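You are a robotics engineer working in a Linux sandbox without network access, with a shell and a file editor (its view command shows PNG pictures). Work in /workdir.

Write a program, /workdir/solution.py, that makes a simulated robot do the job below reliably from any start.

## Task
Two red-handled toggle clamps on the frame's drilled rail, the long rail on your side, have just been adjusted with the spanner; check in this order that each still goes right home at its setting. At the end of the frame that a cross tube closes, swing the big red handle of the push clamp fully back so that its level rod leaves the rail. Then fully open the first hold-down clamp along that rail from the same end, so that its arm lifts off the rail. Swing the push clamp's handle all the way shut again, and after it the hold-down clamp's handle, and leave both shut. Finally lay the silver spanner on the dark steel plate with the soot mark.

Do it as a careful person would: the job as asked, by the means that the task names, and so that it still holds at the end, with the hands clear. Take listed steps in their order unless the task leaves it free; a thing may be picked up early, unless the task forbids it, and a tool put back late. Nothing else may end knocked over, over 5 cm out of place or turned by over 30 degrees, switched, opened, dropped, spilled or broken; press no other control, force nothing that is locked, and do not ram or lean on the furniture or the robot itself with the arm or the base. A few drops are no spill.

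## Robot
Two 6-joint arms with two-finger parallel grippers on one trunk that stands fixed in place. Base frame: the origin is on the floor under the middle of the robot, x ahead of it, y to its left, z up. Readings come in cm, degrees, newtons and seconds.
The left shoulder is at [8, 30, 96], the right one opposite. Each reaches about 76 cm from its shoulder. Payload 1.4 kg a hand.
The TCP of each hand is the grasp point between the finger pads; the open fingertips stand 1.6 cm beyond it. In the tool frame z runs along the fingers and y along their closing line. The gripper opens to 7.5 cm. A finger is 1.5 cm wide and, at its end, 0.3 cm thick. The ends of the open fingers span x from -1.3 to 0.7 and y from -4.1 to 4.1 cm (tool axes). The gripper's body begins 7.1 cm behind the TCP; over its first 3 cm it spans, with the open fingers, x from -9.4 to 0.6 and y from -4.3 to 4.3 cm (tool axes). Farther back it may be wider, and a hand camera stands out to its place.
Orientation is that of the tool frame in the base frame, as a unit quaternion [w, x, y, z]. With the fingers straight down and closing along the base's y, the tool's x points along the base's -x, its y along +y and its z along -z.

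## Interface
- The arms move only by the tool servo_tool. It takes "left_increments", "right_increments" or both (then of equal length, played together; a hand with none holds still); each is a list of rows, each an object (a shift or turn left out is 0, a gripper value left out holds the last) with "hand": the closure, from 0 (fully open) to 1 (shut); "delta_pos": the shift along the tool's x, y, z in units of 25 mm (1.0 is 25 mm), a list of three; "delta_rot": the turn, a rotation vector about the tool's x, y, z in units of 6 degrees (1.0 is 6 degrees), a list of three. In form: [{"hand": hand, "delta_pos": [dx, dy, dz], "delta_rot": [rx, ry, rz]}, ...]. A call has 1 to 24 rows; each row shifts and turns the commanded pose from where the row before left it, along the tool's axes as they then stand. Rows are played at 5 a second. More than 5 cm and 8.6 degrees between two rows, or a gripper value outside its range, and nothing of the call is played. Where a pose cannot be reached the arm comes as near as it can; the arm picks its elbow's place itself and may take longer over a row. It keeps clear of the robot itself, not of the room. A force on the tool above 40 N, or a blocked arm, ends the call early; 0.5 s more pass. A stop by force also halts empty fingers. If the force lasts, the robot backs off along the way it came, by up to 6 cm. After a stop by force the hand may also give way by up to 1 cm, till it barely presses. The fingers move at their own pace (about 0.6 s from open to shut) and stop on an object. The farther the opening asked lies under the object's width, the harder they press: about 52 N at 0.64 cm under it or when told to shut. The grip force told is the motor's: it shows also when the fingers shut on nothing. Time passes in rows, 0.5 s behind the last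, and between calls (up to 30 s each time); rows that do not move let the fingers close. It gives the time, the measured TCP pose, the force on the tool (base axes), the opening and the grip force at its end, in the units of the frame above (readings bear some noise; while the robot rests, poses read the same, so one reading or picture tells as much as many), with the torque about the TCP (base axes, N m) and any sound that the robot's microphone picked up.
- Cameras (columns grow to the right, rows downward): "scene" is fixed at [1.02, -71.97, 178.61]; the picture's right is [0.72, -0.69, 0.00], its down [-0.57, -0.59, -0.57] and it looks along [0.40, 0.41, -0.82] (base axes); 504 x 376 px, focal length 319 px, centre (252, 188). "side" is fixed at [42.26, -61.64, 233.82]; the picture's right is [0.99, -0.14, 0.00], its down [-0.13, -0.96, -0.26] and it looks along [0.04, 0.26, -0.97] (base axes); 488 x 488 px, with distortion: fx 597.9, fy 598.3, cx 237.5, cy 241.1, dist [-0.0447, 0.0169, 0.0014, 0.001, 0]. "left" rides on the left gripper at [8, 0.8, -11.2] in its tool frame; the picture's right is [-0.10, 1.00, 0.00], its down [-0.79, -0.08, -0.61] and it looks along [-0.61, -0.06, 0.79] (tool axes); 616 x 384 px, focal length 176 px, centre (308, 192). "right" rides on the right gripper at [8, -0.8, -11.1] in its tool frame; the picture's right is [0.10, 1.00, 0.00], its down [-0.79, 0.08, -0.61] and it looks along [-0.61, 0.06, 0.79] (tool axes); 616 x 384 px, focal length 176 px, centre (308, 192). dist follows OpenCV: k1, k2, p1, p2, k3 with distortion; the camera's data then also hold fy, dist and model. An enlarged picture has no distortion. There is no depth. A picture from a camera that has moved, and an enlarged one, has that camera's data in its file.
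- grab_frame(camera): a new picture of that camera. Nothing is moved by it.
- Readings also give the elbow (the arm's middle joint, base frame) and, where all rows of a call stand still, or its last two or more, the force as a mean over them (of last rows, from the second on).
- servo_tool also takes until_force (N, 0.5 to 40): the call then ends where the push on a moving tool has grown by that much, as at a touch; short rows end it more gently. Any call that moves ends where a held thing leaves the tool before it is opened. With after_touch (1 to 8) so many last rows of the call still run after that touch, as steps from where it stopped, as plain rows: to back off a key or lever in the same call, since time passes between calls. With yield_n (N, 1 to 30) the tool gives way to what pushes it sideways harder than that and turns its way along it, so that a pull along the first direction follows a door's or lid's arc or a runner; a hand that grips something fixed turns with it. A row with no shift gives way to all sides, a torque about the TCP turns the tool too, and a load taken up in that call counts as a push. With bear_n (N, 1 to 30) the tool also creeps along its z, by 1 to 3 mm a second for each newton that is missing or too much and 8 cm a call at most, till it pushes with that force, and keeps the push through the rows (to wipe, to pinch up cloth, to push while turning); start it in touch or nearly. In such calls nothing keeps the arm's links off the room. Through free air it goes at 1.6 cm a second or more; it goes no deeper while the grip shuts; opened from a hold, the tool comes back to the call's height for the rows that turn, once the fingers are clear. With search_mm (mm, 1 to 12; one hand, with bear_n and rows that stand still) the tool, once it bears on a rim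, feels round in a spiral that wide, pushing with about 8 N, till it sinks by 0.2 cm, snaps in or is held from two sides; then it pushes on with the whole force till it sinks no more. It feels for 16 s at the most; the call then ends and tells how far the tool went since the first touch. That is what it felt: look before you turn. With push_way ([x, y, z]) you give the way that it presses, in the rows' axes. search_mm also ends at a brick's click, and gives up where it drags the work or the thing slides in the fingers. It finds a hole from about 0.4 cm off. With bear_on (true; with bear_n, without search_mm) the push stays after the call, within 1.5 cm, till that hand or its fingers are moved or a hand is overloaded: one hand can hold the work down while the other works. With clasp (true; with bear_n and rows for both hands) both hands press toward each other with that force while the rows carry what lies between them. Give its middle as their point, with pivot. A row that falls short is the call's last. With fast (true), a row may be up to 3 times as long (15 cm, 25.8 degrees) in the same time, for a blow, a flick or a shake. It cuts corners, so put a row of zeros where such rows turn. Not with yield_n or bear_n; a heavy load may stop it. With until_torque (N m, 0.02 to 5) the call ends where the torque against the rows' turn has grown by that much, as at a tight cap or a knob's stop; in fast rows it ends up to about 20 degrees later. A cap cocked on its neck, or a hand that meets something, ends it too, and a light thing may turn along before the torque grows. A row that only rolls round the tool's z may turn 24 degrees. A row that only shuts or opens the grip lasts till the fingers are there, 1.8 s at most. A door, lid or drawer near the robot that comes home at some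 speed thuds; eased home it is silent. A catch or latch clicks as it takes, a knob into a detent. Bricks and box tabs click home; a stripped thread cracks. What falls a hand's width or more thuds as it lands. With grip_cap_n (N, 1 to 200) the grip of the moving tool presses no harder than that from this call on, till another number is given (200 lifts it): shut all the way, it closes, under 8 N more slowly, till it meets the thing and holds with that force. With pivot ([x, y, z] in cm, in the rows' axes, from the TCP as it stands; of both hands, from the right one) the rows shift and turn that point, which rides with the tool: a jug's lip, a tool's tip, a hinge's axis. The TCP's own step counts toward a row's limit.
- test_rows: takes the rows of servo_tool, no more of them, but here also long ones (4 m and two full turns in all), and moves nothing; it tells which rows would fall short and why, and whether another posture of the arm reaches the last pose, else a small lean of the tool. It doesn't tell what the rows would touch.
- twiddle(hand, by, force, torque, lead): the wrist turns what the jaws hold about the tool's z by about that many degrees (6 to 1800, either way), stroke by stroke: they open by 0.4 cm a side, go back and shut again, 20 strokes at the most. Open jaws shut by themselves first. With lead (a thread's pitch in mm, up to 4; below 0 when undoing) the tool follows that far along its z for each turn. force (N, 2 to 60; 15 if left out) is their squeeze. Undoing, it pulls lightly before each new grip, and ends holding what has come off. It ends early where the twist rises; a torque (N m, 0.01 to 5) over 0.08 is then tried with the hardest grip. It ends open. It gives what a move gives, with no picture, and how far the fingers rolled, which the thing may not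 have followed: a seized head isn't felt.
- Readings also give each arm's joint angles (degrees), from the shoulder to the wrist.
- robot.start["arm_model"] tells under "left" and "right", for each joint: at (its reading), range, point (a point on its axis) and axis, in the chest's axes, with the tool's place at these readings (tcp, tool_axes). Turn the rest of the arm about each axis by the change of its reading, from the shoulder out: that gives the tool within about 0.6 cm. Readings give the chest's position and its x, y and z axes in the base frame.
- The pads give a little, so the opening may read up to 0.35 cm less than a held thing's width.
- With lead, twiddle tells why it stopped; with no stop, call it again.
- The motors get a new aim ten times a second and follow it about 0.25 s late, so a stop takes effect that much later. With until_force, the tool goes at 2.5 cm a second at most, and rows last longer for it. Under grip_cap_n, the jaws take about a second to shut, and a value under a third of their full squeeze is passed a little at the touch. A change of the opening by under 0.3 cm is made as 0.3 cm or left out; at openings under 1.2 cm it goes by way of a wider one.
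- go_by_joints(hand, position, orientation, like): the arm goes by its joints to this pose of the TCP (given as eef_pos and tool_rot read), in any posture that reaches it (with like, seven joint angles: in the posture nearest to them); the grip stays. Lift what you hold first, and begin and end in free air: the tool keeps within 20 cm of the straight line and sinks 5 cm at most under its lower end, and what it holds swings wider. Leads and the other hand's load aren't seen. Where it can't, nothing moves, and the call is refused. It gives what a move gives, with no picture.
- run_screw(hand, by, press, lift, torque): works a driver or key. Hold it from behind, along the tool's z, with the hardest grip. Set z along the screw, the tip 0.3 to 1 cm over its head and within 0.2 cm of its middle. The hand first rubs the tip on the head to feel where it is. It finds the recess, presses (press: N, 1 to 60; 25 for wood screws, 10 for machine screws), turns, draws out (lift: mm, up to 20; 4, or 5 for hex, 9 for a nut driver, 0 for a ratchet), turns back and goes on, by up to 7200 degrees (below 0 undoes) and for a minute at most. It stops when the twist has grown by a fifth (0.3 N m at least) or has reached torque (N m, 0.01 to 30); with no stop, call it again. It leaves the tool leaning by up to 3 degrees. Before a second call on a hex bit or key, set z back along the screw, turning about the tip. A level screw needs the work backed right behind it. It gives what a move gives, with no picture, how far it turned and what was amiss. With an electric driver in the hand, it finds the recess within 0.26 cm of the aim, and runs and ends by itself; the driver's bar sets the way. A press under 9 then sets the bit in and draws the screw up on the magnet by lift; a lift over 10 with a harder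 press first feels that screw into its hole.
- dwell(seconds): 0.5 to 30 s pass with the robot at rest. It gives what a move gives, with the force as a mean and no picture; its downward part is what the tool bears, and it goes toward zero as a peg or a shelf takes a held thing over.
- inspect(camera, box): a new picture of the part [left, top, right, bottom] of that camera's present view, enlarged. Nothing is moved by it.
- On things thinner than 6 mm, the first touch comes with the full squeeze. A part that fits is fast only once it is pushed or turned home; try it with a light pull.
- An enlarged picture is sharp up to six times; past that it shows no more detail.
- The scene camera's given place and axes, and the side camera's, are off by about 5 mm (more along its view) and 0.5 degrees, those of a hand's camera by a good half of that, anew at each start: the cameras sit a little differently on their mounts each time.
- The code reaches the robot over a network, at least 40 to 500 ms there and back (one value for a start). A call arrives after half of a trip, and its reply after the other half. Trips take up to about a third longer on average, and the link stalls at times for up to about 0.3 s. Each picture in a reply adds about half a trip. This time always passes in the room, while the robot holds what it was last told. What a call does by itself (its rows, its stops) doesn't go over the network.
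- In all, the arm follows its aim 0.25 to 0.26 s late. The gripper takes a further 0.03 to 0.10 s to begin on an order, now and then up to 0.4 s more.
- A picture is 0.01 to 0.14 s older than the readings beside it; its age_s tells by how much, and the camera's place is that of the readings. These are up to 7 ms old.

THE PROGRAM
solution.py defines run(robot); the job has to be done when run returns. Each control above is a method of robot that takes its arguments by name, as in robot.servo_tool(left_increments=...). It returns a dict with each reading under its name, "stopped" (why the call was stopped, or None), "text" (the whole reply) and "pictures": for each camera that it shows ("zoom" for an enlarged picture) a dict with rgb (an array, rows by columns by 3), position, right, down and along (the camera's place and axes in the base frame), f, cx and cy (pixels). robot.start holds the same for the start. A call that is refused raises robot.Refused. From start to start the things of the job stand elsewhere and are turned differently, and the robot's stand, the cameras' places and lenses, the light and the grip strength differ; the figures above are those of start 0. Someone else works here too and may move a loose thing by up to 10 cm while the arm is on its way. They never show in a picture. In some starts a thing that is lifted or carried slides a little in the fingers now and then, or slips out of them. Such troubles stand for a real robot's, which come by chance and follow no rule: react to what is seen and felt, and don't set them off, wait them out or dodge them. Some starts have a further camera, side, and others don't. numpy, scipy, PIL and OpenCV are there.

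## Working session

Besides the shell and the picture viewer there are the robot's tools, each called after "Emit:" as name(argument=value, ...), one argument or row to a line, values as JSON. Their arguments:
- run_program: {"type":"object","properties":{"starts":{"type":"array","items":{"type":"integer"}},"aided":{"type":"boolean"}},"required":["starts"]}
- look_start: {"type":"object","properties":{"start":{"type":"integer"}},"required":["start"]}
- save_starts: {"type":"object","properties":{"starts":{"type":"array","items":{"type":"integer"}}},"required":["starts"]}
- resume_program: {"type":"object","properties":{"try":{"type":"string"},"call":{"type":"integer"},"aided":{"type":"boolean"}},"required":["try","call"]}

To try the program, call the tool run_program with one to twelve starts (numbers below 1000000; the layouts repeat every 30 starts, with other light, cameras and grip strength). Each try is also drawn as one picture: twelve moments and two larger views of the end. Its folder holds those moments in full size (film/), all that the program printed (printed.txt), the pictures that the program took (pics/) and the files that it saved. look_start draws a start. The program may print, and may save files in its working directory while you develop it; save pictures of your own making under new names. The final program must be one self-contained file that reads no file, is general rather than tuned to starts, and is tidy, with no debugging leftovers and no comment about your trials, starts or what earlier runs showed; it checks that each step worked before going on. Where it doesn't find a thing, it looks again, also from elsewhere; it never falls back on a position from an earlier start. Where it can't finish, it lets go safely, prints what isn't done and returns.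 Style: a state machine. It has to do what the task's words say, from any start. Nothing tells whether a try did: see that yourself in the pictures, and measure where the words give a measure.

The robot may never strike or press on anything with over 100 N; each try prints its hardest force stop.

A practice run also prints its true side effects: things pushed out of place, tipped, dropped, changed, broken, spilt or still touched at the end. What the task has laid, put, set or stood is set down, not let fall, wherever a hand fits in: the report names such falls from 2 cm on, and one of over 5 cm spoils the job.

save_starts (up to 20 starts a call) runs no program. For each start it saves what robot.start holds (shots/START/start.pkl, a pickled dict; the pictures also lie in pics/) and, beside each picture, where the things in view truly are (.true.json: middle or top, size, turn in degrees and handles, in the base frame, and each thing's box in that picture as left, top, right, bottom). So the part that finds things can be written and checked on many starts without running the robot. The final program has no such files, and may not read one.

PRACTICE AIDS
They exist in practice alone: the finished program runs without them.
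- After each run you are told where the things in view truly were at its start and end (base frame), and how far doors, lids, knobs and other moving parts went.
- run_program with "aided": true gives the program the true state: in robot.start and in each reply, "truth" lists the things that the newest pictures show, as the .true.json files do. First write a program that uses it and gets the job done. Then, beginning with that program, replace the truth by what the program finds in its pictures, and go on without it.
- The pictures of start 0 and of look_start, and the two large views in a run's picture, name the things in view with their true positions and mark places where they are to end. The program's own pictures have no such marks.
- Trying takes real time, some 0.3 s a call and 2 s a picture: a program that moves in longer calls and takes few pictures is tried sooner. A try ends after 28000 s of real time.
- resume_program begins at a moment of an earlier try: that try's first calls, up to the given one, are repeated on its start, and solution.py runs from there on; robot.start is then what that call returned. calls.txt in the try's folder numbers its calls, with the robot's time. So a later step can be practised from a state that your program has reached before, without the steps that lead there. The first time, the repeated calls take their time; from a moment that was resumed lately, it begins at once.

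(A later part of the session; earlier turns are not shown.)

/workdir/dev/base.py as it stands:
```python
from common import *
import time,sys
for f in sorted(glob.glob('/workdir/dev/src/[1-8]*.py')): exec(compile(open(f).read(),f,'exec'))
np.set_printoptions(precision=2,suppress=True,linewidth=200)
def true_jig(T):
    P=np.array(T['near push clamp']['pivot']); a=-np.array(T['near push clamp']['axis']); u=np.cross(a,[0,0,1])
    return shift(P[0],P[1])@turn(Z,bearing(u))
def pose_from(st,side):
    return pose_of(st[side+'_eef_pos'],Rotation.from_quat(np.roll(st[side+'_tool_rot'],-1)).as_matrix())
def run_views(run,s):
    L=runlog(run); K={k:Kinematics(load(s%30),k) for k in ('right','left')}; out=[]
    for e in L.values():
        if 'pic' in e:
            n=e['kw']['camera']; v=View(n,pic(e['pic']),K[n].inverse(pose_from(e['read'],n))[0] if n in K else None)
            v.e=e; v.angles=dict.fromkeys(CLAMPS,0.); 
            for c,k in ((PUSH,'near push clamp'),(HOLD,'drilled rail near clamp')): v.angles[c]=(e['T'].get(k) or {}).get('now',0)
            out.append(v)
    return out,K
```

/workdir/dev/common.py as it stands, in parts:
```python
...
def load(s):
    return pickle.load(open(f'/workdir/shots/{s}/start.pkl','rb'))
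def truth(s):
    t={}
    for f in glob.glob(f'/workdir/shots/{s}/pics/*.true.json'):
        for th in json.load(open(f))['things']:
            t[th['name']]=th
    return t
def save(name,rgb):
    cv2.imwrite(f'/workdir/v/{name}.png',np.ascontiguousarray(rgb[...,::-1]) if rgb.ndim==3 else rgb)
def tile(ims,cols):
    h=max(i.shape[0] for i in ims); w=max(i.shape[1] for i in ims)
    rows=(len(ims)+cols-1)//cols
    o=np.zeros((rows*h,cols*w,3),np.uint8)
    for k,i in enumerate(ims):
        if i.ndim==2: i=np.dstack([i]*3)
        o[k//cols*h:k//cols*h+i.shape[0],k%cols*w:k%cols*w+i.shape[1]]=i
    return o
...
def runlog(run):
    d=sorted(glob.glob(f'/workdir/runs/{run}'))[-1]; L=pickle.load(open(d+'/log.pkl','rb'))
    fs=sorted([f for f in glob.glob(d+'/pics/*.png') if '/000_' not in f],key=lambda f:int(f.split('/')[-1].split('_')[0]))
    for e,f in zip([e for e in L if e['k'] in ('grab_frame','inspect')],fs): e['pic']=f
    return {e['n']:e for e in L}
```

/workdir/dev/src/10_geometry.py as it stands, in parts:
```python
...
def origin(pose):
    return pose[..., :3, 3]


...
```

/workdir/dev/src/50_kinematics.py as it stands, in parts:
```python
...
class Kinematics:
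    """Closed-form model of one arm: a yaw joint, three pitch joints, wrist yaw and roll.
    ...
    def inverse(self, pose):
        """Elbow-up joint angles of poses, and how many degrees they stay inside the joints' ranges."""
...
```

Emit:
run_program(
  starts=[0,5,11,21,26,28,29,12],
  aided=true,
)

```text
start 0: the program ran to its end; ended at 423 s after 256 calls; force stops 0; side effects: none; picture: runs/017_start0/film.png
truly, at the start (base frame, cm): near push clamp middle [65.7, -32.6, 95.4], turned to -0.0 degrees (shut 0.0, open 115.0); drilled rail near clamp middle [66.3, -4.6, 96.2], turned to -0.0 degrees (shut 0.0, open 62.0); spanner middle [22.7, -53.3, 76.4], turned 79.0 degrees; wide test plate middle [67.5, -46.3, 76.2], turned -32.0 degrees; far push clamp middle [65.7, 19.8, 95.4], turned to -0.0 degrees (shut 0.0, open 115.0); near push clamp plunger middle [68.4, -32.6, 91.2], slid to 0.04 (shut 0.0, open 3.0); far push clamp plunger middle [68.4, 19.8, 91.2], slid to 0.04 (shut 0.0, open 3.0); drilled rail far clamp middle [66.3, 45.6, 96.2], turned to -0.0 degrees (shut 0.0, open 62.0); tape measure middle [13.0, -53.0, 79.3], turned 30.0 degrees; drilled steel rail middle [76.6, 40.5, 91.0], turned 0.0 degrees; drilled rail far clamp bar middle [75.4, 45.6, 96.7], turned to 0.0 degrees (shut 0.0, open 90.0); rubber mallet middle [32.0, -71.0, 78.9], turned 0.0 degrees; drilled rail near clamp bar middle [75.1, -4.6, 96.2], turned to 0.0 degrees (shut 0.0, open 90.0)
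truly, at the end (base frame, cm): near push clamp middle [65.7, -32.6, 95.4], turned to -0.0 degrees (shut 0.0, open 115.0); drilled rail near clamp middle [66.3, -4.6, 96.2], turned to -0.0 degrees (shut 0.0, open 62.0); spanner middle [66.9, -47.0, 76.7], turned 157.0 degrees; wide test plate middle [67.5, -46.3, 76.2], turned -32.0 degrees; far push clamp middle [65.7, 19.8, 95.4], turned to -0.0 degrees (shut 0.0, open 115.0); drilled rail far clamp middle [66.3, 45.6, 96.2], turned to -0.0 degrees (shut 0.0, open 62.0); tape measure middle [13.0, -53.0, 79.3], turned 30.0 degrees; degreaser spray middle [10.0, -63.5, 87.2], turned -180.0 degrees; anti-spatter spray middle [2.0, -54.0, 87.2], turned -160.0 degrees; far push clamp plunger middle [68.4, 19.8, 91.2], slid to 0.04 (shut 0.0, open 3.0)
truly, parts that move: near push clamp turns from 0 (shut) to 115 (open) degrees: -0 at the start, -0 to 115 on the way, -0 at the end; drilled rail near clamp turns from 0 (shut) to 62 (open) degrees: -0 at the start, -0 to 62 on the way, -0 at the end; far push clamp turns from 0 (shut) to 115 (open) degrees: -0 at the start, -0 to -0 on the way, -0 at the end; near push clamp plunger slides from 0 (shut) to 30 (open) mm: 0.4 at the start, 0.4 to 30 on the way, 0.4 at the end; far push clamp plunger slides from 0 (shut) to 30 (open) mm: 0.4 at the start, 0.4 to 0.4 on the way, 0.4 at the end; drilled rail far clamp turns from 0 (shut) to 62 (open) degrees: -0 at the start, -0 to -0 on the way, -0 at the end; drilled rail far clamp bar turns from 0 (shut) to 90 (open) degrees: 0 at the start, 0 to 0 on the way, 0 at the end; drilled rail near clamp bar turns from 0 (shut) to 90 (open) degrees: 0 at the start, 0 to 90 on the way, 0 at the end

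start 5: the program ran to its end; ended at 122 s after 83 calls; force stops 0; side effects: none; picture: runs/017_start5/film.png
truly, at the start (base frame, cm): near push clamp middle [62.4, 9.3, 95.4], turned to -0.0 degrees (shut 0.0, open 115.0); drilled rail near clamp middle [43.0, 29.5, 96.2], turned to -0.0 degrees (shut 0.0, open 62.0); spanner middle [58.3, -22.3, 76.5], turned -119.0 degrees; wide test plate middle [75.0, -8.8, 76.2], turned 138.0 degrees; tape measure middle [39.6, -42.4, 79.3], turned 75.0 degrees; drilled rail near clamp bar middle [49.3, 35.7, 96.2], turned to 0.0 degrees (shut 0.0, open 90.0); anti-spatter spray trigger middle [33.8, -48.1, 94.0], turned to -0.0 degrees (shut 0.0, open 20.0); degreaser spray trigger middle [47.1, -49.8, 94.0], turned to -0.0 degrees (shut 0.0, open 20.0); anti-spatter spray middle [32.5, -50.9, 87.2], turned -115.0 degrees; degreaser spray middle [44.9, -52.0, 87.2], turned -135.0 degrees; near push clamp plunger middle [64.3, 11.2, 91.2], slid to 0.04 (shut 0.0, open 3.0); far push clamp middle [25.4, 46.3, 95.4], turned to -0.0 degrees (shut 0.0, open 115.0); far push clamp plunger middle [27.3, 48.2, 91.2], slid to 0.04 (shut 0.0, open 3.0); end tube clamp middle [70.1, 33.1, 96.2], turned to -0.0 degrees (shut 0.0, open 62.0); rubber mallet middle [65.8, -41.7, 78.9], turned 45.0 degrees; shop rag middle [53.0, -63.9, 76.3], its own corners [[53.5, -74.7, 76.3], [63.3, -63.6, 76.3], [52.5, -53.6, 76.6], [42.7, -64.6, 76.3]], 100% lying open
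truly, at the end (base frame, cm): near push clamp middle [51.5, -1.6, 94.8], turned to 115.0 degrees (shut 0.0, open 115.0); drilled rail near clamp middle [44.1, 30.6, 98.2], turned to 51.2 degrees (shut 0.0, open 62.0); spanner middle [58.3, -22.3, 76.5], turned -119.0 degrees; wide test plate middle [75.0, -8.8, 76.2], turned 138.0 degrees; drilled rail near clamp bar middle [47.9, 34.3, 99.2], turned to 60.1 degrees (shut 0.0, open 90.0); far push clamp middle [25.4, 46.3, 95.4], turned to -0.0 degrees (shut 0.0, open 115.0); degreaser spray trigger middle [47.1, -49.8, 94.0], turned to -0.0 degrees (shut 0.0, open 20.0); near push clamp plunger middle [62.3, 9.1, 91.2], slid to 3.0 (shut 0.0, open 3.0); far push clamp plunger middle [27.3, 48.2, 91.2], slid to 0.04 (shut 0.0, open 3.0); tape measure middle [39.6, -42.4, 79.3], turned 75.0 degrees
truly, parts that move: near push clamp turns from 0 (shut) to 115 (open) degrees: -0 at the start, -0 to 115 on the way, 115 at the end; drilled rail near clamp turns from 0 (shut) to 62 (open) degrees: -0 at the start, -0 to 51.2 on the way, 51.2 at the end; drilled rail near clamp bar turns from 0 (shut) to 90 (open) degrees: 0 at the start, 0 to 60.1 on the way, 60.1 at the end; anti-spatter spray trigger turns from 0 (shut) to 20 (open) degrees: -0 at the start, -0 to -0 on the way, -0 at the end; degreaser spray trigger turns from 0 (shut) to 20 (open) degrees: -0 at the start, -0 to -0 on the way, -0 at the end; near push clamp plunger slides from 0 (shut) to 30 (open) mm: 0.4 at the start, 0.4 to 30 on the way, 30 at the end; far push clamp turns from 0 (shut) to 115 (open) degrees: -0 at the start, -0 to -0 on the way, -0 at the end; far push clamp plunger slides from 0 (shut) to 30 (open) mm: 0.4 at the start, 0.4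 to 0.4 on the way, 0.4 at the end

start 11: the program ran to its end; ended at 382 s after 252 calls; force stops 0; side effects: none; picture: runs/017_start11/film.png
truly, at the start (base frame, cm): near push clamp middle [55.7, -32.6, 95.4], turned to -0.0 degrees (shut 0.0, open 115.0); drilled rail near clamp middle [56.3, -4.6, 96.2], turned to -0.0 degrees (shut 0.0, open 62.0); spanner middle [18.2, -52.5, 76.5], turned -138.0 degrees; wide test plate middle [56.4, -59.8, 76.2], turned 7.0 degrees; rubber mallet middle [22.0, -71.0, 78.9], turned 0.0 degrees; far push clamp middle [55.7, 19.8, 95.4], turned to -0.0 degrees (shut 0.0, open 115.0); tape measure middle [3.0, -53.0, 79.3], turned 30.0 degrees; degreaser spray middle [0.0, -63.5, 87.2], turned -180.0 degrees; far push clamp plunger middle [58.4, 19.8, 91.2], slid to 0.04 (shut 0.0, open 3.0); paint marker middle [23.0, -81.0, 76.9], turned 10.0 degrees; drilled rail far clamp middle [56.3, 45.6, 96.2], turned to -0.0 degrees (shut 0.0, open 62.0); anti-spatter spray trigger middle [-5.1, -53.0, 94.0], turned to -0.0 degrees (shut 0.0, open 20.0); square tube stub middle [36.5, -82.0, 80.0], turned 12.0 degrees; drilled steel rail middle [66.6, 40.5, 91.0], turned 0.0 degrees; anti-spatter spray middle [-8.0, -54.0, 87.2], turned -160.0 degrees; drilled rail far clamp bar middle [65.4, 45.6, 96.7], turned to 0.0 degrees (shut 0.0, open 90.0)
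truly, at the end (base frame, cm): near push clamp middle [55.7, -32.6, 95.4], turned to -0.0 degrees (shut 0.0, open 115.0); drilled rail near clamp middle [56.3, -4.6, 96.2], turned to -0.0 degrees (shut 0.0, open 62.0); spanner middle [56.0, -59.4, 76.9], turned -21.0 degrees; wide test plate middle [56.4, -59.8, 76.2], turned 7.0 degrees; far push clamp middle [55.7, 19.8, 95.4], turned to -0.0 degrees (shut 0.0, open 115.0); drilled rail far clamp middle [56.3, 45.6, 96.2], turned to -0.0 degrees (shut 0.0, open 62.0); far push clamp plunger middle [58.4, 19.8, 91.2], slid to 0.04 (shut 0.0, open 3.0); anti-spatter spray trigger middle [-5.1, -53.0, 94.0], turned to -0.0 degrees (shut 0.0, open 20.0); drilled rail far clamp bar middle [65.4, 45.6, 96.7], turned to 0.0 degrees (shut 0.0, open 90.0); drilled steel rail middle [66.6, 40.6, 91.0], turned 0.0 degrees; rubber mallet middle [22.0, -71.0, 78.9], turned 0.0 degrees; tape measure middle [3.0, -53.0, 79.3], turned 30.0 degrees; near push clamp plunger middle [58.4, -32.6, 91.2], slid to 0.04 (shut 0.0, open 3.0); degreaser spray middle [0.0, -63.5, 87.2], turned -180.0 degrees
truly, parts that move: near push clamp turns from 0 (shut) to 115 (open) degrees: -0 at the start, -0 to 115 on the way, -0 at the end; drilled rail near clamp turns from 0 (shut) to 62 (open) degrees: -0 at the start, -0 to 62 on the way, -0 at the end; far push clamp turns from 0 (shut) to 115 (open) degrees: -0 at the start, -0 to -0 on the way, -0 at the end; far push clamp plunger slides from 0 (shut) to 30 (open) mm: 0.4 at the start, 0.4 to 0.4 on the way, 0.4 at the end; drilled rail far clamp turns from 0 (shut) to 62 (open) degrees: -0 at the start, -0 to -0 on the way, -0 at the end; anti-spatter spray trigger turns from 0 (shut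) to 20 (open) degrees: -0 at the start, -0 to -0 on the way, -0 at the end; drilled rail far clamp bar turns from 0 (shut) to 90 (open) degrees: 0 at the start, 0 to 0 on the way, 0 at the end; cross tube clamp turns from 0 (shut) to 62 (open) degrees: -0 at the start, -0 to -0 on the way, -0 at the end

start 21: the program ran to its end; ended at 417 s after 283 calls; force stops 1, the hardest at 40 N; side effects: none; picture: runs/017_start21/film.png
truly, at the start (base frame, cm): near push clamp middle [69.5, 9.3, 95.4], turned to -0.0 degrees (shut 0.0, open 115.0); drilled rail near clamp middle [50.1, 29.5, 96.2], turned to -0.0 degrees (shut 0.0, open 62.0); spanner middle [53.9, -34.8, 76.3], turned -14.0 degrees; wide test plate middle [73.3, -19.9, 76.2], turned 127.0 degrees; tape measure middle [46.7, -42.4, 79.3], turned 75.0 degrees; far push clamp middle [32.4, 46.3, 95.4], turned to -0.0 degrees (shut 0.0, open 115.0); far push clamp plunger middle [34.4, 48.2, 91.2], slid to 0.04 (shut 0.0, open 3.0); anti-spatter spray trigger middle [40.9, -48.1, 94.0], turned to -0.0 degrees (shut 0.0, open 20.0); anti-spatter spray middle [39.6, -50.9, 87.2], turned -115.0 degrees; degreaser spray trigger middle [54.1, -49.8, 94.0], turned to -0.0 degrees (shut 0.0, open 20.0); degreaser spray middle [52.0, -52.0, 87.2], turned -135.0 degrees; drilled rail near clamp bar middle [56.4, 35.7, 96.2], turned to 0.0 degrees (shut 0.0, open 90.0); plain cross tube middle [48.6, 62.5, 91.0], turned 45.0 degrees; cross tube clamp bar middle [47.2, 64.2, 96.2], turned to 0.0 degrees (shut 0.0, open 90.0); drilled steel rail middle [25.5, 68.7, 91.0], turned 45.0 degrees; drilled rail far clamp middle [14.6, 65.0, 96.2], turned to -0.0 degrees (shut 0.0, open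 62.0)
truly, at the end (base frame, cm): near push clamp middle [69.5, 9.3, 95.4], turned to -0.0 degrees (shut 0.0, open 115.0); drilled rail near clamp middle [50.1, 29.5, 96.2], turned to -0.0 degrees (shut 0.0, open 62.0); spanner middle [74.3, -19.4, 76.8], turned -10.0 degrees; wide test plate middle [73.3, -19.9, 76.2], turned 127.0 degrees; far push clamp middle [32.4, 46.3, 95.4], turned to -0.0 degrees (shut 0.0, open 115.0); far push clamp plunger middle [34.4, 48.2, 91.2], slid to 0.04 (shut 0.0, open 3.0); drilled rail near clamp bar middle [56.4, 35.7, 96.2], turned to 0.0 degrees (shut 0.0, open 90.0); anti-spatter spray trigger middle [40.9, -48.1, 94.0], turned to -0.0 degrees (shut 0.0, open 20.0); degreaser spray trigger middle [54.1, -49.8, 94.0], turned to -0.0 degrees (shut 0.0, open 20.0); cross tube clamp bar middle [47.2, 64.2, 96.2], turned to 0.0 degrees (shut 0.0, open 90.0); plain cross tube middle [48.6, 62.5, 91.0], turned 45.0 degrees; anti-spatter spray middle [39.6, -50.9, 87.2], turned -115.0 degrees; drilled rail far clamp middle [14.6, 65.0, 96.2], turned to -0.0 degrees (shut 0.0, open 62.0); tape measure middle [46.7, -42.4, 79.3], turned 75.0 degrees; cross tube clamp middle [41.0, 70.4, 96.2], turned to -0.0 degrees (shut 0.0, open 62.0); drilled steel rail middle [25.5, 68.7, 91.0], turned 45.0 degrees
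truly, parts that move: near push clamp turns from 0 (shut) to 115 (open) degrees: -0 at the start, -0 to 112.1 on the way, -0 at the end; drilled rail near clamp turns from 0 (shut) to 62 (open) degrees: -0 at the start, -0 to 62 on the way, -0 at the end; far push clamp turns from 0 (shut) to 115 (open) degrees: -0 at the start, -0 to -0 on the way, -0 at the end; far push clamp plunger slides from 0 (shut) to 30 (open) mm: 0.4 at the start, 0.4 to 0.4 on the way, 0.4 at the end; anti-spatter spray trigger turns from 0 (shut) to 20 (open) degrees: -0 at the start, -0 to -0 on the way, -0 at the end; degreaser spray trigger turns from 0 (shut) to 20 (open) degrees: -0 at the start, -0 to -0 on the way, -0 at the end; drilled rail near clamp bar turns from 0 (shut) to 90 (open) degrees: 0 at the start, -0.1 to 90 on the way, 0 at the end; cross tube clamp bar turns from 0 (shut) to 90 (open) degrees: 0 at the start, 0 to 0 on the way, 0 at the end

start 26: the program ran to its end; ended at 417 s after 248 calls; force stops 0; side effects: none; picture: runs/017_start26/film.png
truly, at the start (base frame, cm): near push clamp middle [69.5, 9.3, 95.4], turned to -0.0 degrees (shut 0.0, open 115.0); drilled rail near clamp middle [50.1, 29.5, 96.2], turned to -0.0 degrees (shut 0.0, open 62.0); spanner middle [53.7, -35.7, 76.4], turned 127.0 degrees; wide test plate middle [75.0, -13.3, 76.2], turned -135.0 degrees; tape measure middle [46.7, -42.4, 79.3], turned 75.0 degrees; far push clamp middle [32.4, 46.3, 95.4], turned to -0.0 degrees (shut 0.0, open 115.0); far push clamp plunger middle [34.4, 48.2, 91.2], slid to 0.04 (shut 0.0, open 3.0); anti-spatter spray trigger middle [40.9, -48.1, 94.0], turned to -0.0 degrees (shut 0.0, open 20.0); anti-spatter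 spray middle [39.6, -50.9, 87.2], turned -115.0 degrees; degreaser spray trigger middle [54.1, -49.8, 94.0], turned to -0.0 degrees (shut 0.0, open 20.0); degreaser spray middle [52.0, -52.0, 87.2], turned -135.0 degrees; drilled rail near clamp bar middle [56.4, 35.7, 96.2], turned to 0.0 degrees (shut 0.0, open 90.0); plain cross tube middle [48.6, 62.5, 91.0], turned 45.0 degrees; cross tube clamp bar middle [47.2, 64.2, 96.2], turned to 0.0 degrees (shut 0.0, open 90.0); drilled steel rail middle [25.5, 68.7, 91.0], turned 45.0 degrees; drilled rail far clamp middle [14.6, 65.0, 96.2], turned to -0.0 degrees (shut 0.0, open 62.0)
truly, at the end (base frame, cm): near push clamp middle [69.5, 9.3, 95.4], turned to -0.0 degrees (shut 0.0, open 115.0); drilled rail near clamp middle [50.1, 29.5, 96.2], turned to -0.0 degrees (shut 0.0, open 62.0); spanner middle [74.9, -14.8, 76.8], turned -155.0 degrees; wide test plate middle [75.0, -13.3, 76.2], turned -135.0 degrees; far push clamp middle [32.4, 46.3, 95.4], turned to -0.0 degrees (shut 0.0, open 115.0); anti-spatter spray trigger middle [40.9, -48.1, 94.0], turned to -0.0 degrees (shut 0.0, open 20.0); far push clamp plunger middle [34.4, 48.2, 91.2], slid to 0.04 (shut 0.0, open 3.0); drilled rail near clamp bar middle [56.4, 35.7, 96.2], turned to 0.0 degrees (shut 0.0, open 90.0); degreaser spray trigger middle [54.1, -49.8, 94.0], turned to -0.0 degrees (shut 0.0, open 20.0); anti-spatter spray middle [39.6, -50.9, 87.2], turned -115.0 degrees; degreaser spray middle [52.0, -52.0, 87.2], turned -135.0 degrees; tape measure middle [46.7, -42.4, 79.3], turned 75.0 degrees; cross tube clamp bar middle [47.2, 64.2, 96.2], turned to 0.0 degrees (shut 0.0, open 90.0); plain cross tube middle [48.6, 62.5, 91.0], turned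 45.0 degrees; drilled rail far clamp middle [14.6, 65.0, 96.2], turned to -0.0 degrees (shut 0.0, open 62.0); cross tube clamp middle [41.0, 70.4, 96.2], turned to -0.0 degrees (shut 0.0, open 62.0)
truly, parts that move: near push clamp turns from 0 (shut) to 115 (open) degrees: -0 at the start, -0 to 115 on the way, -0 at the end; drilled rail near clamp turns from 0 (shut) to 62 (open) degrees: -0 at the start, -0 to 62 on the way, -0 at the end; far push clamp turns from 0 (shut) to 115 (open) degrees: -0 at the start, -0 to -0 on the way, -0 at the end; far push clamp plunger slides from 0 (shut) to 30 (open) mm: 0.4 at the start, 0.4 to 0.4 on the way, 0.4 at the end; anti-spatter spray trigger turns from 0 (shut) to 20 (open) degrees: -0 at the start, -0 to -0 on the way, -0 at the end; degreaser spray trigger turns from 0 (shut) to 20 (open) degrees: -0 at the start, -0 to -0 on the way, -0 at the end; drilled rail near clamp bar turns from 0 (shut) to 90 (open) degrees: 0 at the start, 0 to 90 on the way, 0 at the end; cross tube clamp bar turns from 0 (shut) to 90 (open) degrees: 0 at the start, 0 to 0 on the way, 0 at the end

start 28: the program ran to its end; ended at 430 s after 280 calls; force stops 0; side effects: none; picture: runs/017_start28/film.png
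truly, at the start (base frame, cm): near push clamp middle [65.7, -27.6, 95.4], turned to -0.0 degrees (shut 0.0, open 115.0); drilled rail near clamp middle [66.3, 0.4, 96.2], turned to -0.0 degrees (shut 0.0, open 62.0); spanner middle [37.6, -52.6, 76.5], turned -159.0 degrees; wide test plate middle [67.4, -51.4, 76.2], turned 15.0 degrees; far push clamp middle [65.7, 24.8, 95.4], turned to -0.0 degrees (shut 0.0, open 115.0); near push clamp plunger middle [68.4, -27.6, 91.2], slid to 0.04 (shut 0.0, open 3.0); far push clamp plunger middle [68.4, 24.8, 91.2], slid to 0.04 (shut 0.0, open 3.0); tape measure middle [13.0, -48.0, 79.3], turned 30.0 degrees; drilled rail far clamp middle [66.3, 50.6, 96.2], turned to -0.0 degrees (shut 0.0, open 62.0); rubber mallet middle [32.0, -66.0, 78.9], turned 0.0 degrees; degreaser spray trigger middle [13.1, -58.5, 94.0], turned to -0.0 degrees (shut 0.0, open 20.0); anti-spatter spray trigger middle [4.9, -48.0, 94.0], turned to -0.0 degrees (shut 0.0, open 20.0); drilled steel rail middle [76.6, 45.5, 91.0], turned 0.0 degrees; degreaser spray middle [10.0, -58.5, 87.2], turned -180.0 degrees; drilled rail far clamp bar middle [75.4, 50.6, 96.7], turned to 0.0 degrees (shut 0.0, open 90.0); long flat bar middle [59.0, -66.0, 76.3], turned -3.0 degrees
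truly, at the end (base frame, cm): near push clamp middle [65.7, -27.6, 95.4], turned to -0.0 degrees (shut 0.0, open 115.0); drilled rail near clamp middle [66.3, 0.4, 96.2], turned to -0.0 degrees (shut 0.0, open 62.0); spanner middle [67.0, -51.5, 76.8], turned 175.0 degrees; wide test plate middle [67.4, -51.3, 76.2], turned 15.0 degrees; degreaser spray trigger middle [13.1, -58.5, 94.0], turned to -0.0 degrees (shut 0.0, open 20.0); anti-spatter spray trigger middle [4.9, -48.0, 94.0], turned to -0.0 degrees (shut 0.0, open 20.0); far push clamp middle [65.7, 24.8, 95.4], turned to -0.0 degrees (shut 0.0, open 115.0); degreaser spray middle [10.0, -58.5, 87.2], turned -180.0 degrees; tape measure middle [13.0, -48.0, 79.3], turned 30.0 degrees; anti-spatter spray middle [2.0, -49.0, 87.2], turned -160.0 degrees; far push clamp plunger middle [68.4, 24.8, 91.2], slid to 0.04 (shut 0.0, open 3.0); drilled rail far clamp middle [66.3, 50.6, 96.2], turned to -0.0 degrees (shut 0.0, open 62.0); rubber mallet middle [32.0, -66.0, 78.9], turned 0.0 degrees
truly, parts that move: near push clamp turns from 0 (shut) to 115 (open) degrees: -0 at the start, -0 to 115 on the way, -0 at the end; drilled rail near clamp turns from 0 (shut) to 62 (open) degrees: -0 at the start, -0 to 62 on the way, -0 at the end; far push clamp turns from 0 (shut) to 115 (open) degrees: -0 at the start, -0 to -0 on the way, -0 at the end; near push clamp plunger slides from 0 (shut) to 30 (open) mm: 0.4 at the start, 0.4 to 30 on the way, 0.4 at the end; far push clamp plunger slides from 0 (shut) to 30 (open) mm: 0.4 at the start, 0.4 to 0.4 on the way, 0.4 at the end; drilled rail far clamp turns from 0 (shut) to 62 (open) degrees: -0 at the start, -0 to -0 on the way, -0 at the end; degreaser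 spray trigger turns from 0 (shut) to 20 (open) degrees: -0 at the start, -0 to -0 on the way, -0 at the end; anti-spatter spray trigger turns from 0 (shut) to 20 (open) degrees: -0 at the start, -0 to -0 on the way, -0 at the end

start 29: the program ran to its end; ended at 463 s after 273 calls; force stops 0; side effects: none; picture: runs/017_start29/film.png
truly, at the start (base frame, cm): near push clamp middle [65.7, -32.6, 95.4], turned to -0.0 degrees (shut 0.0, open 115.0); drilled rail near clamp middle [66.3, -4.6, 96.2], turned to -0.0 degrees (shut 0.0, open 62.0); spanner middle [29.6, -55.3, 76.5], turned -148.0 degrees; wide test plate middle [67.1, -50.0, 76.2], turned 109.0 degrees; far push clamp middle [65.7, 19.8, 95.4], turned to -0.0 degrees (shut 0.0, open 115.0); near push clamp plunger middle [68.4, -32.6, 91.2], slid to 0.04 (shut 0.0, open 3.0); far push clamp plunger middle [68.4, 19.8, 91.2], slid to 0.04 (shut 0.0, open 3.0); drilled rail far clamp middle [66.3, 45.6, 96.2], turned to -0.0 degrees (shut 0.0, open 62.0); tape measure middle [13.0, -53.0, 79.3], turned 30.0 degrees; drilled steel rail middle [76.6, 40.5, 91.0], turned 0.0 degrees; drilled rail far clamp bar middle [75.4, 45.6, 96.7], turned to 0.0 degrees (shut 0.0, open 90.0); anti-spatter spray trigger middle [4.9, -53.0, 94.0], turned to -0.0 degrees (shut 0.0, open 20.0); rubber mallet middle [32.0, -71.0, 78.9], turned 0.0 degrees; degreaser spray trigger middle [13.1, -63.5, 94.0], turned to -0.0 degrees (shut 0.0, open 20.0); drilled rail near clamp bar middle [75.1, -4.6, 96.2], turned to 0.0 degrees (shut 0.0, open 90.0)
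truly, at the end (base frame, cm): near push clamp middle [65.7, -32.6, 95.4], turned to -0.0 degrees (shut 0.0, open 115.0); drilled rail near clamp middle [66.3, -4.6, 96.2], turned to -0.0 degrees (shut 0.0, open 62.0); spanner middle [67.0, -49.9, 76.9], turned 139.0 degrees; wide test plate middle [67.1, -50.0, 76.2], turned 109.0 degrees; degreaser spray trigger middle [13.1, -63.5, 94.0], turned to -0.0 degrees (shut 0.0, open 20.0); anti-spatter spray trigger middle [4.9, -53.0, 94.0], turned to -0.0 degrees (shut 0.0, open 20.0); far push clamp middle [65.7, 19.8, 95.4], turned to -0.0 degrees (shut 0.0, open 115.0); tape measure middle [13.0, -53.0, 79.3], turned 30.0 degrees; drilled rail far clamp middle [66.3, 45.6, 96.2], turned to -0.0 degrees (shut 0.0, open 62.0); degreaser spray middle [10.0, -63.5, 87.2], turned -180.0 degrees; far push clamp plunger middle [68.4, 19.8, 91.2], slid to 0.04 (shut 0.0, open 3.0); anti-spatter spray middle [2.0, -54.0, 87.2], turned -160.0 degrees
truly, parts that move: near push clamp turns from 0 (shut) to 115 (open) degrees: -0 at the start, -0 to 115 on the way, -0 at the end; drilled rail near clamp turns from 0 (shut) to 62 (open) degrees: -0 at the start, -0 to 62 on the way, -0 at the end; far push clamp turns from 0 (shut) to 115 (open) degrees: -0 at the start, -0 to -0 on the way, -0 at the end; near push clamp plunger slides from 0 (shut) to 30 (open) mm: 0.4 at the start, 0.4 to 30 on the way, 0.4 at the end; far push clamp plunger slides from 0 (shut) to 30 (open) mm: 0.4 at the start, 0.4 to 0.4 on the way, 0.4 at the end; drilled rail far clamp turns from 0 (shut) to 62 (open) degrees: -0 at the start, -0 to -0 on the way, -0 at the end; drilled rail far clamp bar turns from 0 (shut) to 90 (open) degrees: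 0 at the start, 0 to 0 on the way, 0 at the end; anti-spatter spray trigger turns from 0 (shut) to 20 (open) degrees: -0 at the start, -0 to -0 on the way, -0 at the end

start 12: the program ran to its end; ended at 428 s after 253 calls; force stops 0; side effects: none; picture: runs/017_start12/film.png
truly, at the start (base frame, cm): near push clamp middle [60.7, -27.6, 95.4], turned to -0.0 degrees (shut 0.0, open 115.0); drilled rail near clamp middle [61.3, 0.4, 96.2], turned to -0.0 degrees (shut 0.0, open 62.0); spanner middle [30.8, -54.4, 76.5], turned -166.0 degrees; wide test plate middle [61.0, -41.4, 76.2], turned -111.0 degrees; far push clamp middle [60.7, 24.8, 95.4], turned to -0.0 degrees (shut 0.0, open 115.0); near push clamp plunger middle [63.4, -27.6, 91.2], slid to 0.04 (shut 0.0, open 3.0); far push clamp plunger middle [63.4, 24.8, 91.2], slid to 0.04 (shut 0.0, open 3.0); drilled rail far clamp middle [61.3, 50.6, 96.2], turned to -0.0 degrees (shut 0.0, open 62.0); drilled steel rail middle [71.6, 45.5, 91.0], turned 0.0 degrees; tape measure middle [8.0, -48.0, 79.3], turned 30.0 degrees; rubber mallet middle [27.0, -66.0, 78.9], turned 0.0 degrees; drilled rail far clamp bar middle [70.4, 50.6, 96.7], turned to 0.0 degrees (shut 0.0, open 90.0); long flat bar middle [54.0, -66.0, 76.3], turned -3.0 degrees; degreaser spray trigger middle [8.1, -58.5, 94.0], turned to -0.0 degrees (shut 0.0, open 20.0); drilled rail near clamp bar middle [70.1, 0.4, 96.2], turned to 0.0 degrees (shut 0.0, open 90.0); anti-spatter spray trigger middle [-0.1, -48.0, 94.0], turned to -0.0 degrees (shut 0.0, open 20.0)
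truly, at the end (base frame, cm): near push clamp middle [60.7, -27.6, 95.4], turned to -0.0 degrees (shut 0.0, open 115.0); drilled rail near clamp middle [61.3, 0.4, 96.2], turned to -0.0 degrees (shut 0.0, open 62.0); spanner middle [60.6, -41.6, 76.7], turned 169.0 degrees; wide test plate middle [61.0, -41.4, 76.2], turned -111.0 degrees; degreaser spray trigger middle [8.1, -58.5, 94.0], turned to -0.0 degrees (shut 0.0, open 20.0); anti-spatter spray trigger middle [-0.1, -48.0, 94.0], turned to -0.0 degrees (shut 0.0, open 20.0); far push clamp middle [60.7, 24.8, 95.4], turned to -0.0 degrees (shut 0.0, open 115.0); degreaser spray middle [5.0, -58.5, 87.2], turned -180.0 degrees; far push clamp plunger middle [63.4, 24.8, 91.2], slid to 0.04 (shut 0.0, open 3.0); tape measure middle [8.0, -48.0, 79.3], turned 30.0 degrees; drilled rail far clamp middle [61.3, 50.6, 96.2], turned to -0.0 degrees (shut 0.0, open 62.0); anti-spatter spray middle [-3.0, -49.0, 87.2], turned -160.0 degrees; rubber mallet middle [27.0, -66.0, 78.9], turned 0.0 degrees
truly, parts that move: near push clamp turns from 0 (shut) to 115 (open) degrees: -0 at the start, -0 to 115 on the way, -0 at the end; drilled rail near clamp turns from 0 (shut) to 62 (open) degrees: -0 at the start, -0 to 62 on the way, -0 at the end; far push clamp turns from 0 (shut) to 115 (open) degrees: -0 at the start, -0 to -0 on the way, -0 at the end; near push clamp plunger slides from 0 (shut) to 30 (open) mm: 0.4 at the start, 0.4 to 30 on the way, 0.4 at the end; far push clamp plunger slides from 0 (shut) to 30 (open) mm: 0.4 at the start, 0.4 to 0.4 on the way, 0.4 at the end; drilled rail far clamp turns from 0 (shut) to 62 (open) degrees: -0 at the start, -0 to -0 on the way, -0 at the end; drilled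 rail far clamp bar turns from 0 (shut) to 90 (open) degrees: 0 at the start, 0 to 0 on the way, 0 at the end; degreaser spray trigger turns from 0 (shut) to 20 (open) degrees: -0 at the start, -0 to -0 on the way, -0 at the end
```

```bash
cd /workdir/dev; python3 sm.py 017
```

```text
0: rP>115 rH>17 rH>62 rP>-0 rHbb>7 rH>-0 p.82 p.75 P.78 s.83 s.72 S.75 T[c1.23 l30 o4.0] S.50 z-0. pick>C1.85 carr>S1.85 z-0.2 set_>S P.65 S.75 calls 256 time 422.8 cpu 29
5: rP>115 rH
   While opening the hold-down clamp: no free way for the arm
 rH
   While opening the hold-down clamp: no free way for the arm
 rH
   While opening the hold-down clamp: no free way for the arm
 rH
   While opening the hold-down clamp: no free way for the arm
 rH
   While opening the hold-down clamp: no free way for the arm
 rH
   While opening the hold-down clamp: no free way for the arm
 rH
   While opening the hold-down clamp: no free way for the arm
 rH
   While opening the hold-down clamp: no free way for the arm
 rH
   While opening the hold-down clamp: no free way for the arm

   Not done: opening the hold-down clamp; shutting the push clamp; shutting the hold-down clamp; laying the spanner on the plate; tak
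 calls 83 time 122.3 cpu 7
11: rP>115 rH>13 rH>62 rP>-0 rH>6 rH>-0 p.76 p.80 P.87 s.79 s.56*19 S.79 T[c0.53 l22 o0.0] S.42 z0.2 pick>C1.69 carr>S1.69 z0.1 set_>S P.67 S.64 calls 252 time 381.9 cpu 23
12: rP>115 rH>17 rH>62 rP>-0 rHb>7 rH>-0 p.48 p.81 P.90 s.71 s.55 S.71 T[c0.92 l22 o0.0] S.65 z-0.1 pick>C1.67 carr>S1.67 z-0. set_>S P.71 S.75 calls 253 time 427.6 cpu 22
21: rP>112 rHb>13 rHbb>62 rP>-0 rHb>7 rH
     [193] stopped in row 2 (right hand): the force on the tool passed its limit at 40 N (the readings are from after the stop); the 
>-0 p.75 p.73 P.80 s.69 s.76 S.73 T[c0.39 l12 o3.0]
     [212] None ["right hand out of reach, approached as far as the arm can: row 12 (row 12: the arm can't t"]

   While picking up the spanner: the right arm was stopped on its way
 S.45 z-0.6 pick>C1.84 carr>S1.84 z-0.6 set_>S P.76 S.75 T[c1.39 l36 o-5.5] S.69 z-0.4 pick>C1.56 carr>S1.56 z-0.2 set_>S P.69 S.68 calls 283 time 416.6 cpu 33
26: rP>115 rHb>13 rH>62 rPb>-0 rH>6 rH>-0 p.83 p.81 P.80 s.52 s.47*12 S.73 T[c1.65 l42 o5.5] S.49 z-0. pick>C1.96 carr>S1.96 z-0. set_>S P.62 S.64 calls 248 time 416.4 cpu 25
28: rP>115 rH>17 rH>62 rP>-0 rHbb>7 rH>-0 p.87 p.72 P.85 s.59 s.46*22 S.73 T[c0.13 l0 o0.0] S.64 z-0.3 pick>C1.7 carr>S1.7 z-0.2 set_>S P.87 S.73 T[c0.44 l36 o2.0] S.67 z-0.2 pick>C1.75 carr>S1.75 z-0. set_>S P.75 S.70 calls 280 time 430.0 cpu 31
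29: rP>115 rHb>12 rH>62 rP>-0 rHbb>7 rH>-0 p.77 p.76 P.81 s.75 s.57*16 S.70 T[c0.18 l0 o0.0] S.68 z0. pick>C1.68 carr>S1.68 z0.1 set_>S P.87 S.73 T[c0.47 l36 o2.0] S.64 z0.1 pick>C1.72 carr>S1.7 z0.2 set_>S P.71 S.58 calls 273 time 463.0 cpu 33
```

```bash
cd /workdir; grep -v '^\s*$' runs/017_start5/printed.txt | cut -c1-200 | head -12;  grep -v '^\s*$' runs/017_start21/printed.txt | cut -c1-260 | head -46; cd dev; python3 - <<'E'
from base import *
L=runlog('017_start5'); st=load(5); K={k:Kinematics(st,k) for k in ('right','left')}; J=true_jig(truth(5))
print(st['left_eef_pos'],origin(np.linalg.inv(J)@pose_from(st,'left')))
for n in range(1,8):
    r=L[n]['read']; print(n,r['left_eef_pos'],K['left'].inverse(pose_from(r,'left'))[0].round(0),r['right_eef_pos'],L[n]['T']['drilled rail near clamp']['now'])
import glob
fs=sorted(glob.glob('/workdir/runs/017_start5/film/*'))
save('p',tile([cv2.imread(f)[...,::-1] for f in (fs[0],fs[1])]+[st['pictures']['left']['rgb'],st['pictures']['side']['rgb']],2))
E
```

```text
[25] t44 cal right [56.78  4.02 45.  ] [-0.  -0.1  0.2  0.   0.   0.  -0.4  0.8  0.4  2.   0.2 -1.1]
  [26] obs scene 1.0 .0 .0 .0 .0 .0 .0 [57.02  4.32 43.9 ]
  [27] obs scene .0 .0 .0 .0 .0 .0 .0 [57.02  4.32 43.9 ]
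  [28] obs side 1.0 .0 .0 .0 .0 .0 .0 [57.07  4.32 43.94]
  [29] obs side .0 .0 .0 .0 .0 .0 .0 [57.07  4.32 43.94]
[29] t44 right push clamp 0.0 115 h 0 roll 0 (20, 30)
  [33] obs right .9 .0 .0 .0 .7 .3 .2 [56.74  4.16 43.85]
  [41] hold True 1.14 31.9 true -0.0
  swing 1/1.1 3/1.2 8/1.1 14/1.1 21/1.1 28/1.2 34/1.1 40/1.2 47/1.2 53/1.2 59/1.2 66/1.1 72/1.1 78/1.2 84/1.2 90/1.1 97/1.1 107/1.2 115/1.2 115/1.1 115/1.1 115/1.1
  [69] angle scene 114.5+-0.3 m 0.98 true 115.0
  [70] angle side 115.6+-0.4 m 0.90 true 115.0
[70] t101 right hold-down clamp 0.0 18 h 0 roll -90 None
[26] t42 cal right [63.73  3.9  45.06] [-0.  -0.1 -0.3 -0.   0.  -0.  -0.5  0.8  0.5  1.3 -1.3 -2.9]
  [27] obs scene 1.0 .6 .0 .0 .0 .0 .0 [63.74  3.78 45.12]
  [28] obs scene .0 .9 .0 .0 .0 .0 .0 [63.74  3.77 45.12]
  [29] obs side 1.0 .0 .0 .0 .0 .0 .0 [63.73  3.78 45.11]
  [30] obs side .0 1.0 .0 .0 .0 .0 .0 [63.74  3.78 45.11]
[30] t42 right push clamp 0.0 115 h 0 roll 0 (0, 0)
  [34] obs right .0 .0 .0 .0 .0 .0 .0 [63.74  3.78 45.11]
  [41] hold True 1.15 30.1 true -0.0
  swing 5/1.1 11/1.1 17/1.1 23/1.1 28/1.1 34/1.1 41/1.1 47/1.1 53/1.1 59/1.1 64/1.1 70/1.1 75/1.1 80/1.1 84/1.1 89/1.1 92/1.1 95/1.1 99/1.1 101/1.1 104/1.1 107/1.1 110/1.1 111/1.1 112/1.1
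  [70] angle scene 112.2+-0.3 m 0.96 true 112.0
  [71] angle side 112.7+-0.4 m 0.95 true 112.0
[71] t90 right hold-down clamp 0.0 18 h 0 roll 90 None
  [76] obs right .0 .9 .0 .0 .0 .0 .0 [63.67  3.84 45.07]
  [82] hold True 0.78 59.7 true -0.0
  [85] stopped in row 4 (right hand): the arm was blocked (hand on something outside); the commanded pose is now the measured one []
  lever_over 0/0.8 8/0.8 13/0.8
  [91] angle scene 13.7+-0.5 m 0.96 true 13.4
  [92] angle side 13.2+-0.7 m 0.98 true 13.4
[92] t126 right hold-down clamp 13.6 62 h 0 roll 0 (0, 0)
  [97] obs right .0 1.0 .7 .0 .5 .3 .0 [63.31  3.57 45.22]
  [102] hold True 1.73 28.5 true 13.4
  [107] stopped in row 2 (right hand): the arm was blocked (hand on something outside); the commanded pose is now the measured one []
  [108] stopped in row 6 (right hand): the arm was blocked (hand on something outside); the commanded pose is now the measured one []
  swing 14/1.8 15/1.7 21/1.8 27/1.8 32/1.8 38/1.8 42/1.8 50/1.8 59/1.8 62/1.8 62/1.8 62/1.8
  [118] angle scene 62.4+-0.5 m 0.94 true 62.0
  [119] angle side 61.8+-0.4 m 0.98 true 62.0
[119] t162 right push clamp 112.3 0 h 0 roll 0 (0, 0)
  [124] obs right 1.0 .7 .4 .0 .1 .6 .0 [63.43  3.77 45.1 ]
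  [127] hold True 1.15 27.3 true 112.1
  swing 108/1.1 104/1.1 100/1.1 95/1.1 90/1.1 85/1.1 80/1.1 74/1.1 68/1.1 62/1.1 56/1.1 49/1.1 42/1.1 33/1.1 25/1.1 17/1.1 9/1.1 4/1.1 3/1.1 3/1.1 2/1.1
  [154] angle scene -0.1+-0.2 m 0.98 true -0.0
  [155] angle side -0.0+-0.7 m 0.97 true -0.0
[155] t215 right hold-down clamp 62.0 0 h 0 roll 0 (0, 0)
  [160] obs right .2 1.0 .6 .0 .6 .5 .0 [63.4   3.74 45.12]
  [164] hold True 1.7 29.8 true 62.0
  [177] stopped in row 2 (right hand): the arm was blocked (hand on something outside); the commanded pose is now the measured one []
  swing 59/1.7 57/1.7 53/1.7 50/1.7 45/1.7 39/1.7 32/1.7 22/1.7 6/1.7 6/1.7 6/1.7 6/1.7 7/1.7
  [181] angle scene 7.7+-0.5 m 0.96 true 7.4
  [182] angle side 7.1+-0.8 m 0.98 true 7.4
[182] t249 right hold-down clamp 7.5 -10 h 0 roll 90 None
  [187] obs right .0 .8 .0 .0 .0 .0 .0 [63.42  3.71 45.14]
  [190] hold True 0.78 59.9 true 8.0
  [193] stopped in row 2 (right hand): the force on the tool passed its limit at 40 N (the readings are from after the stop); the commanded pose is now the measured one []
  lever_over 6/0.8 4/0.8 -0/0.8
  [199] angle scene 0.0+-0.5 m 0.95 true -0.0
  [200] angle side -0.2+-0.9 m 0.98 true -0.0
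[38.78, 22.03, 88.58] [-0.21 25.7  88.58]
1 [38.78, 22.02, 88.58] [-12.  26.  94.  60.   0. -12.] [39.77, -30.11, 98.68] -0.0
2 [38.99, 21.88, 98.71] [-12.  24.  73.  82.   1. -11.] [39.77, -30.11, 98.7] 51.2
3 [38.93, 21.97, 98.76] [-12.  24.  73.  82.   1. -11.] [35.45, -30.09, 124.97] 51.2
4 [38.93, 21.97, 98.76] [-12.  24.  73.  82.   1. -11.] [33.51, -29.9, 113.91] 51.2
5 [34.55, 22.54, 125.19] [-14. -19.  74.  62.   0.  -5.] [33.51, -29.9, 113.92] 51.2
6 [32.6, 22.94, 113.99] [-15. -35. 110.  45.  -0.  -0.] [33.52, -29.9, 113.93] 51.2
7 [32.6, 22.94, 113.99] [-15. -35. 110.  45.  -0.  -0.] [33.52, -29.9, 113.93] 51.2
```

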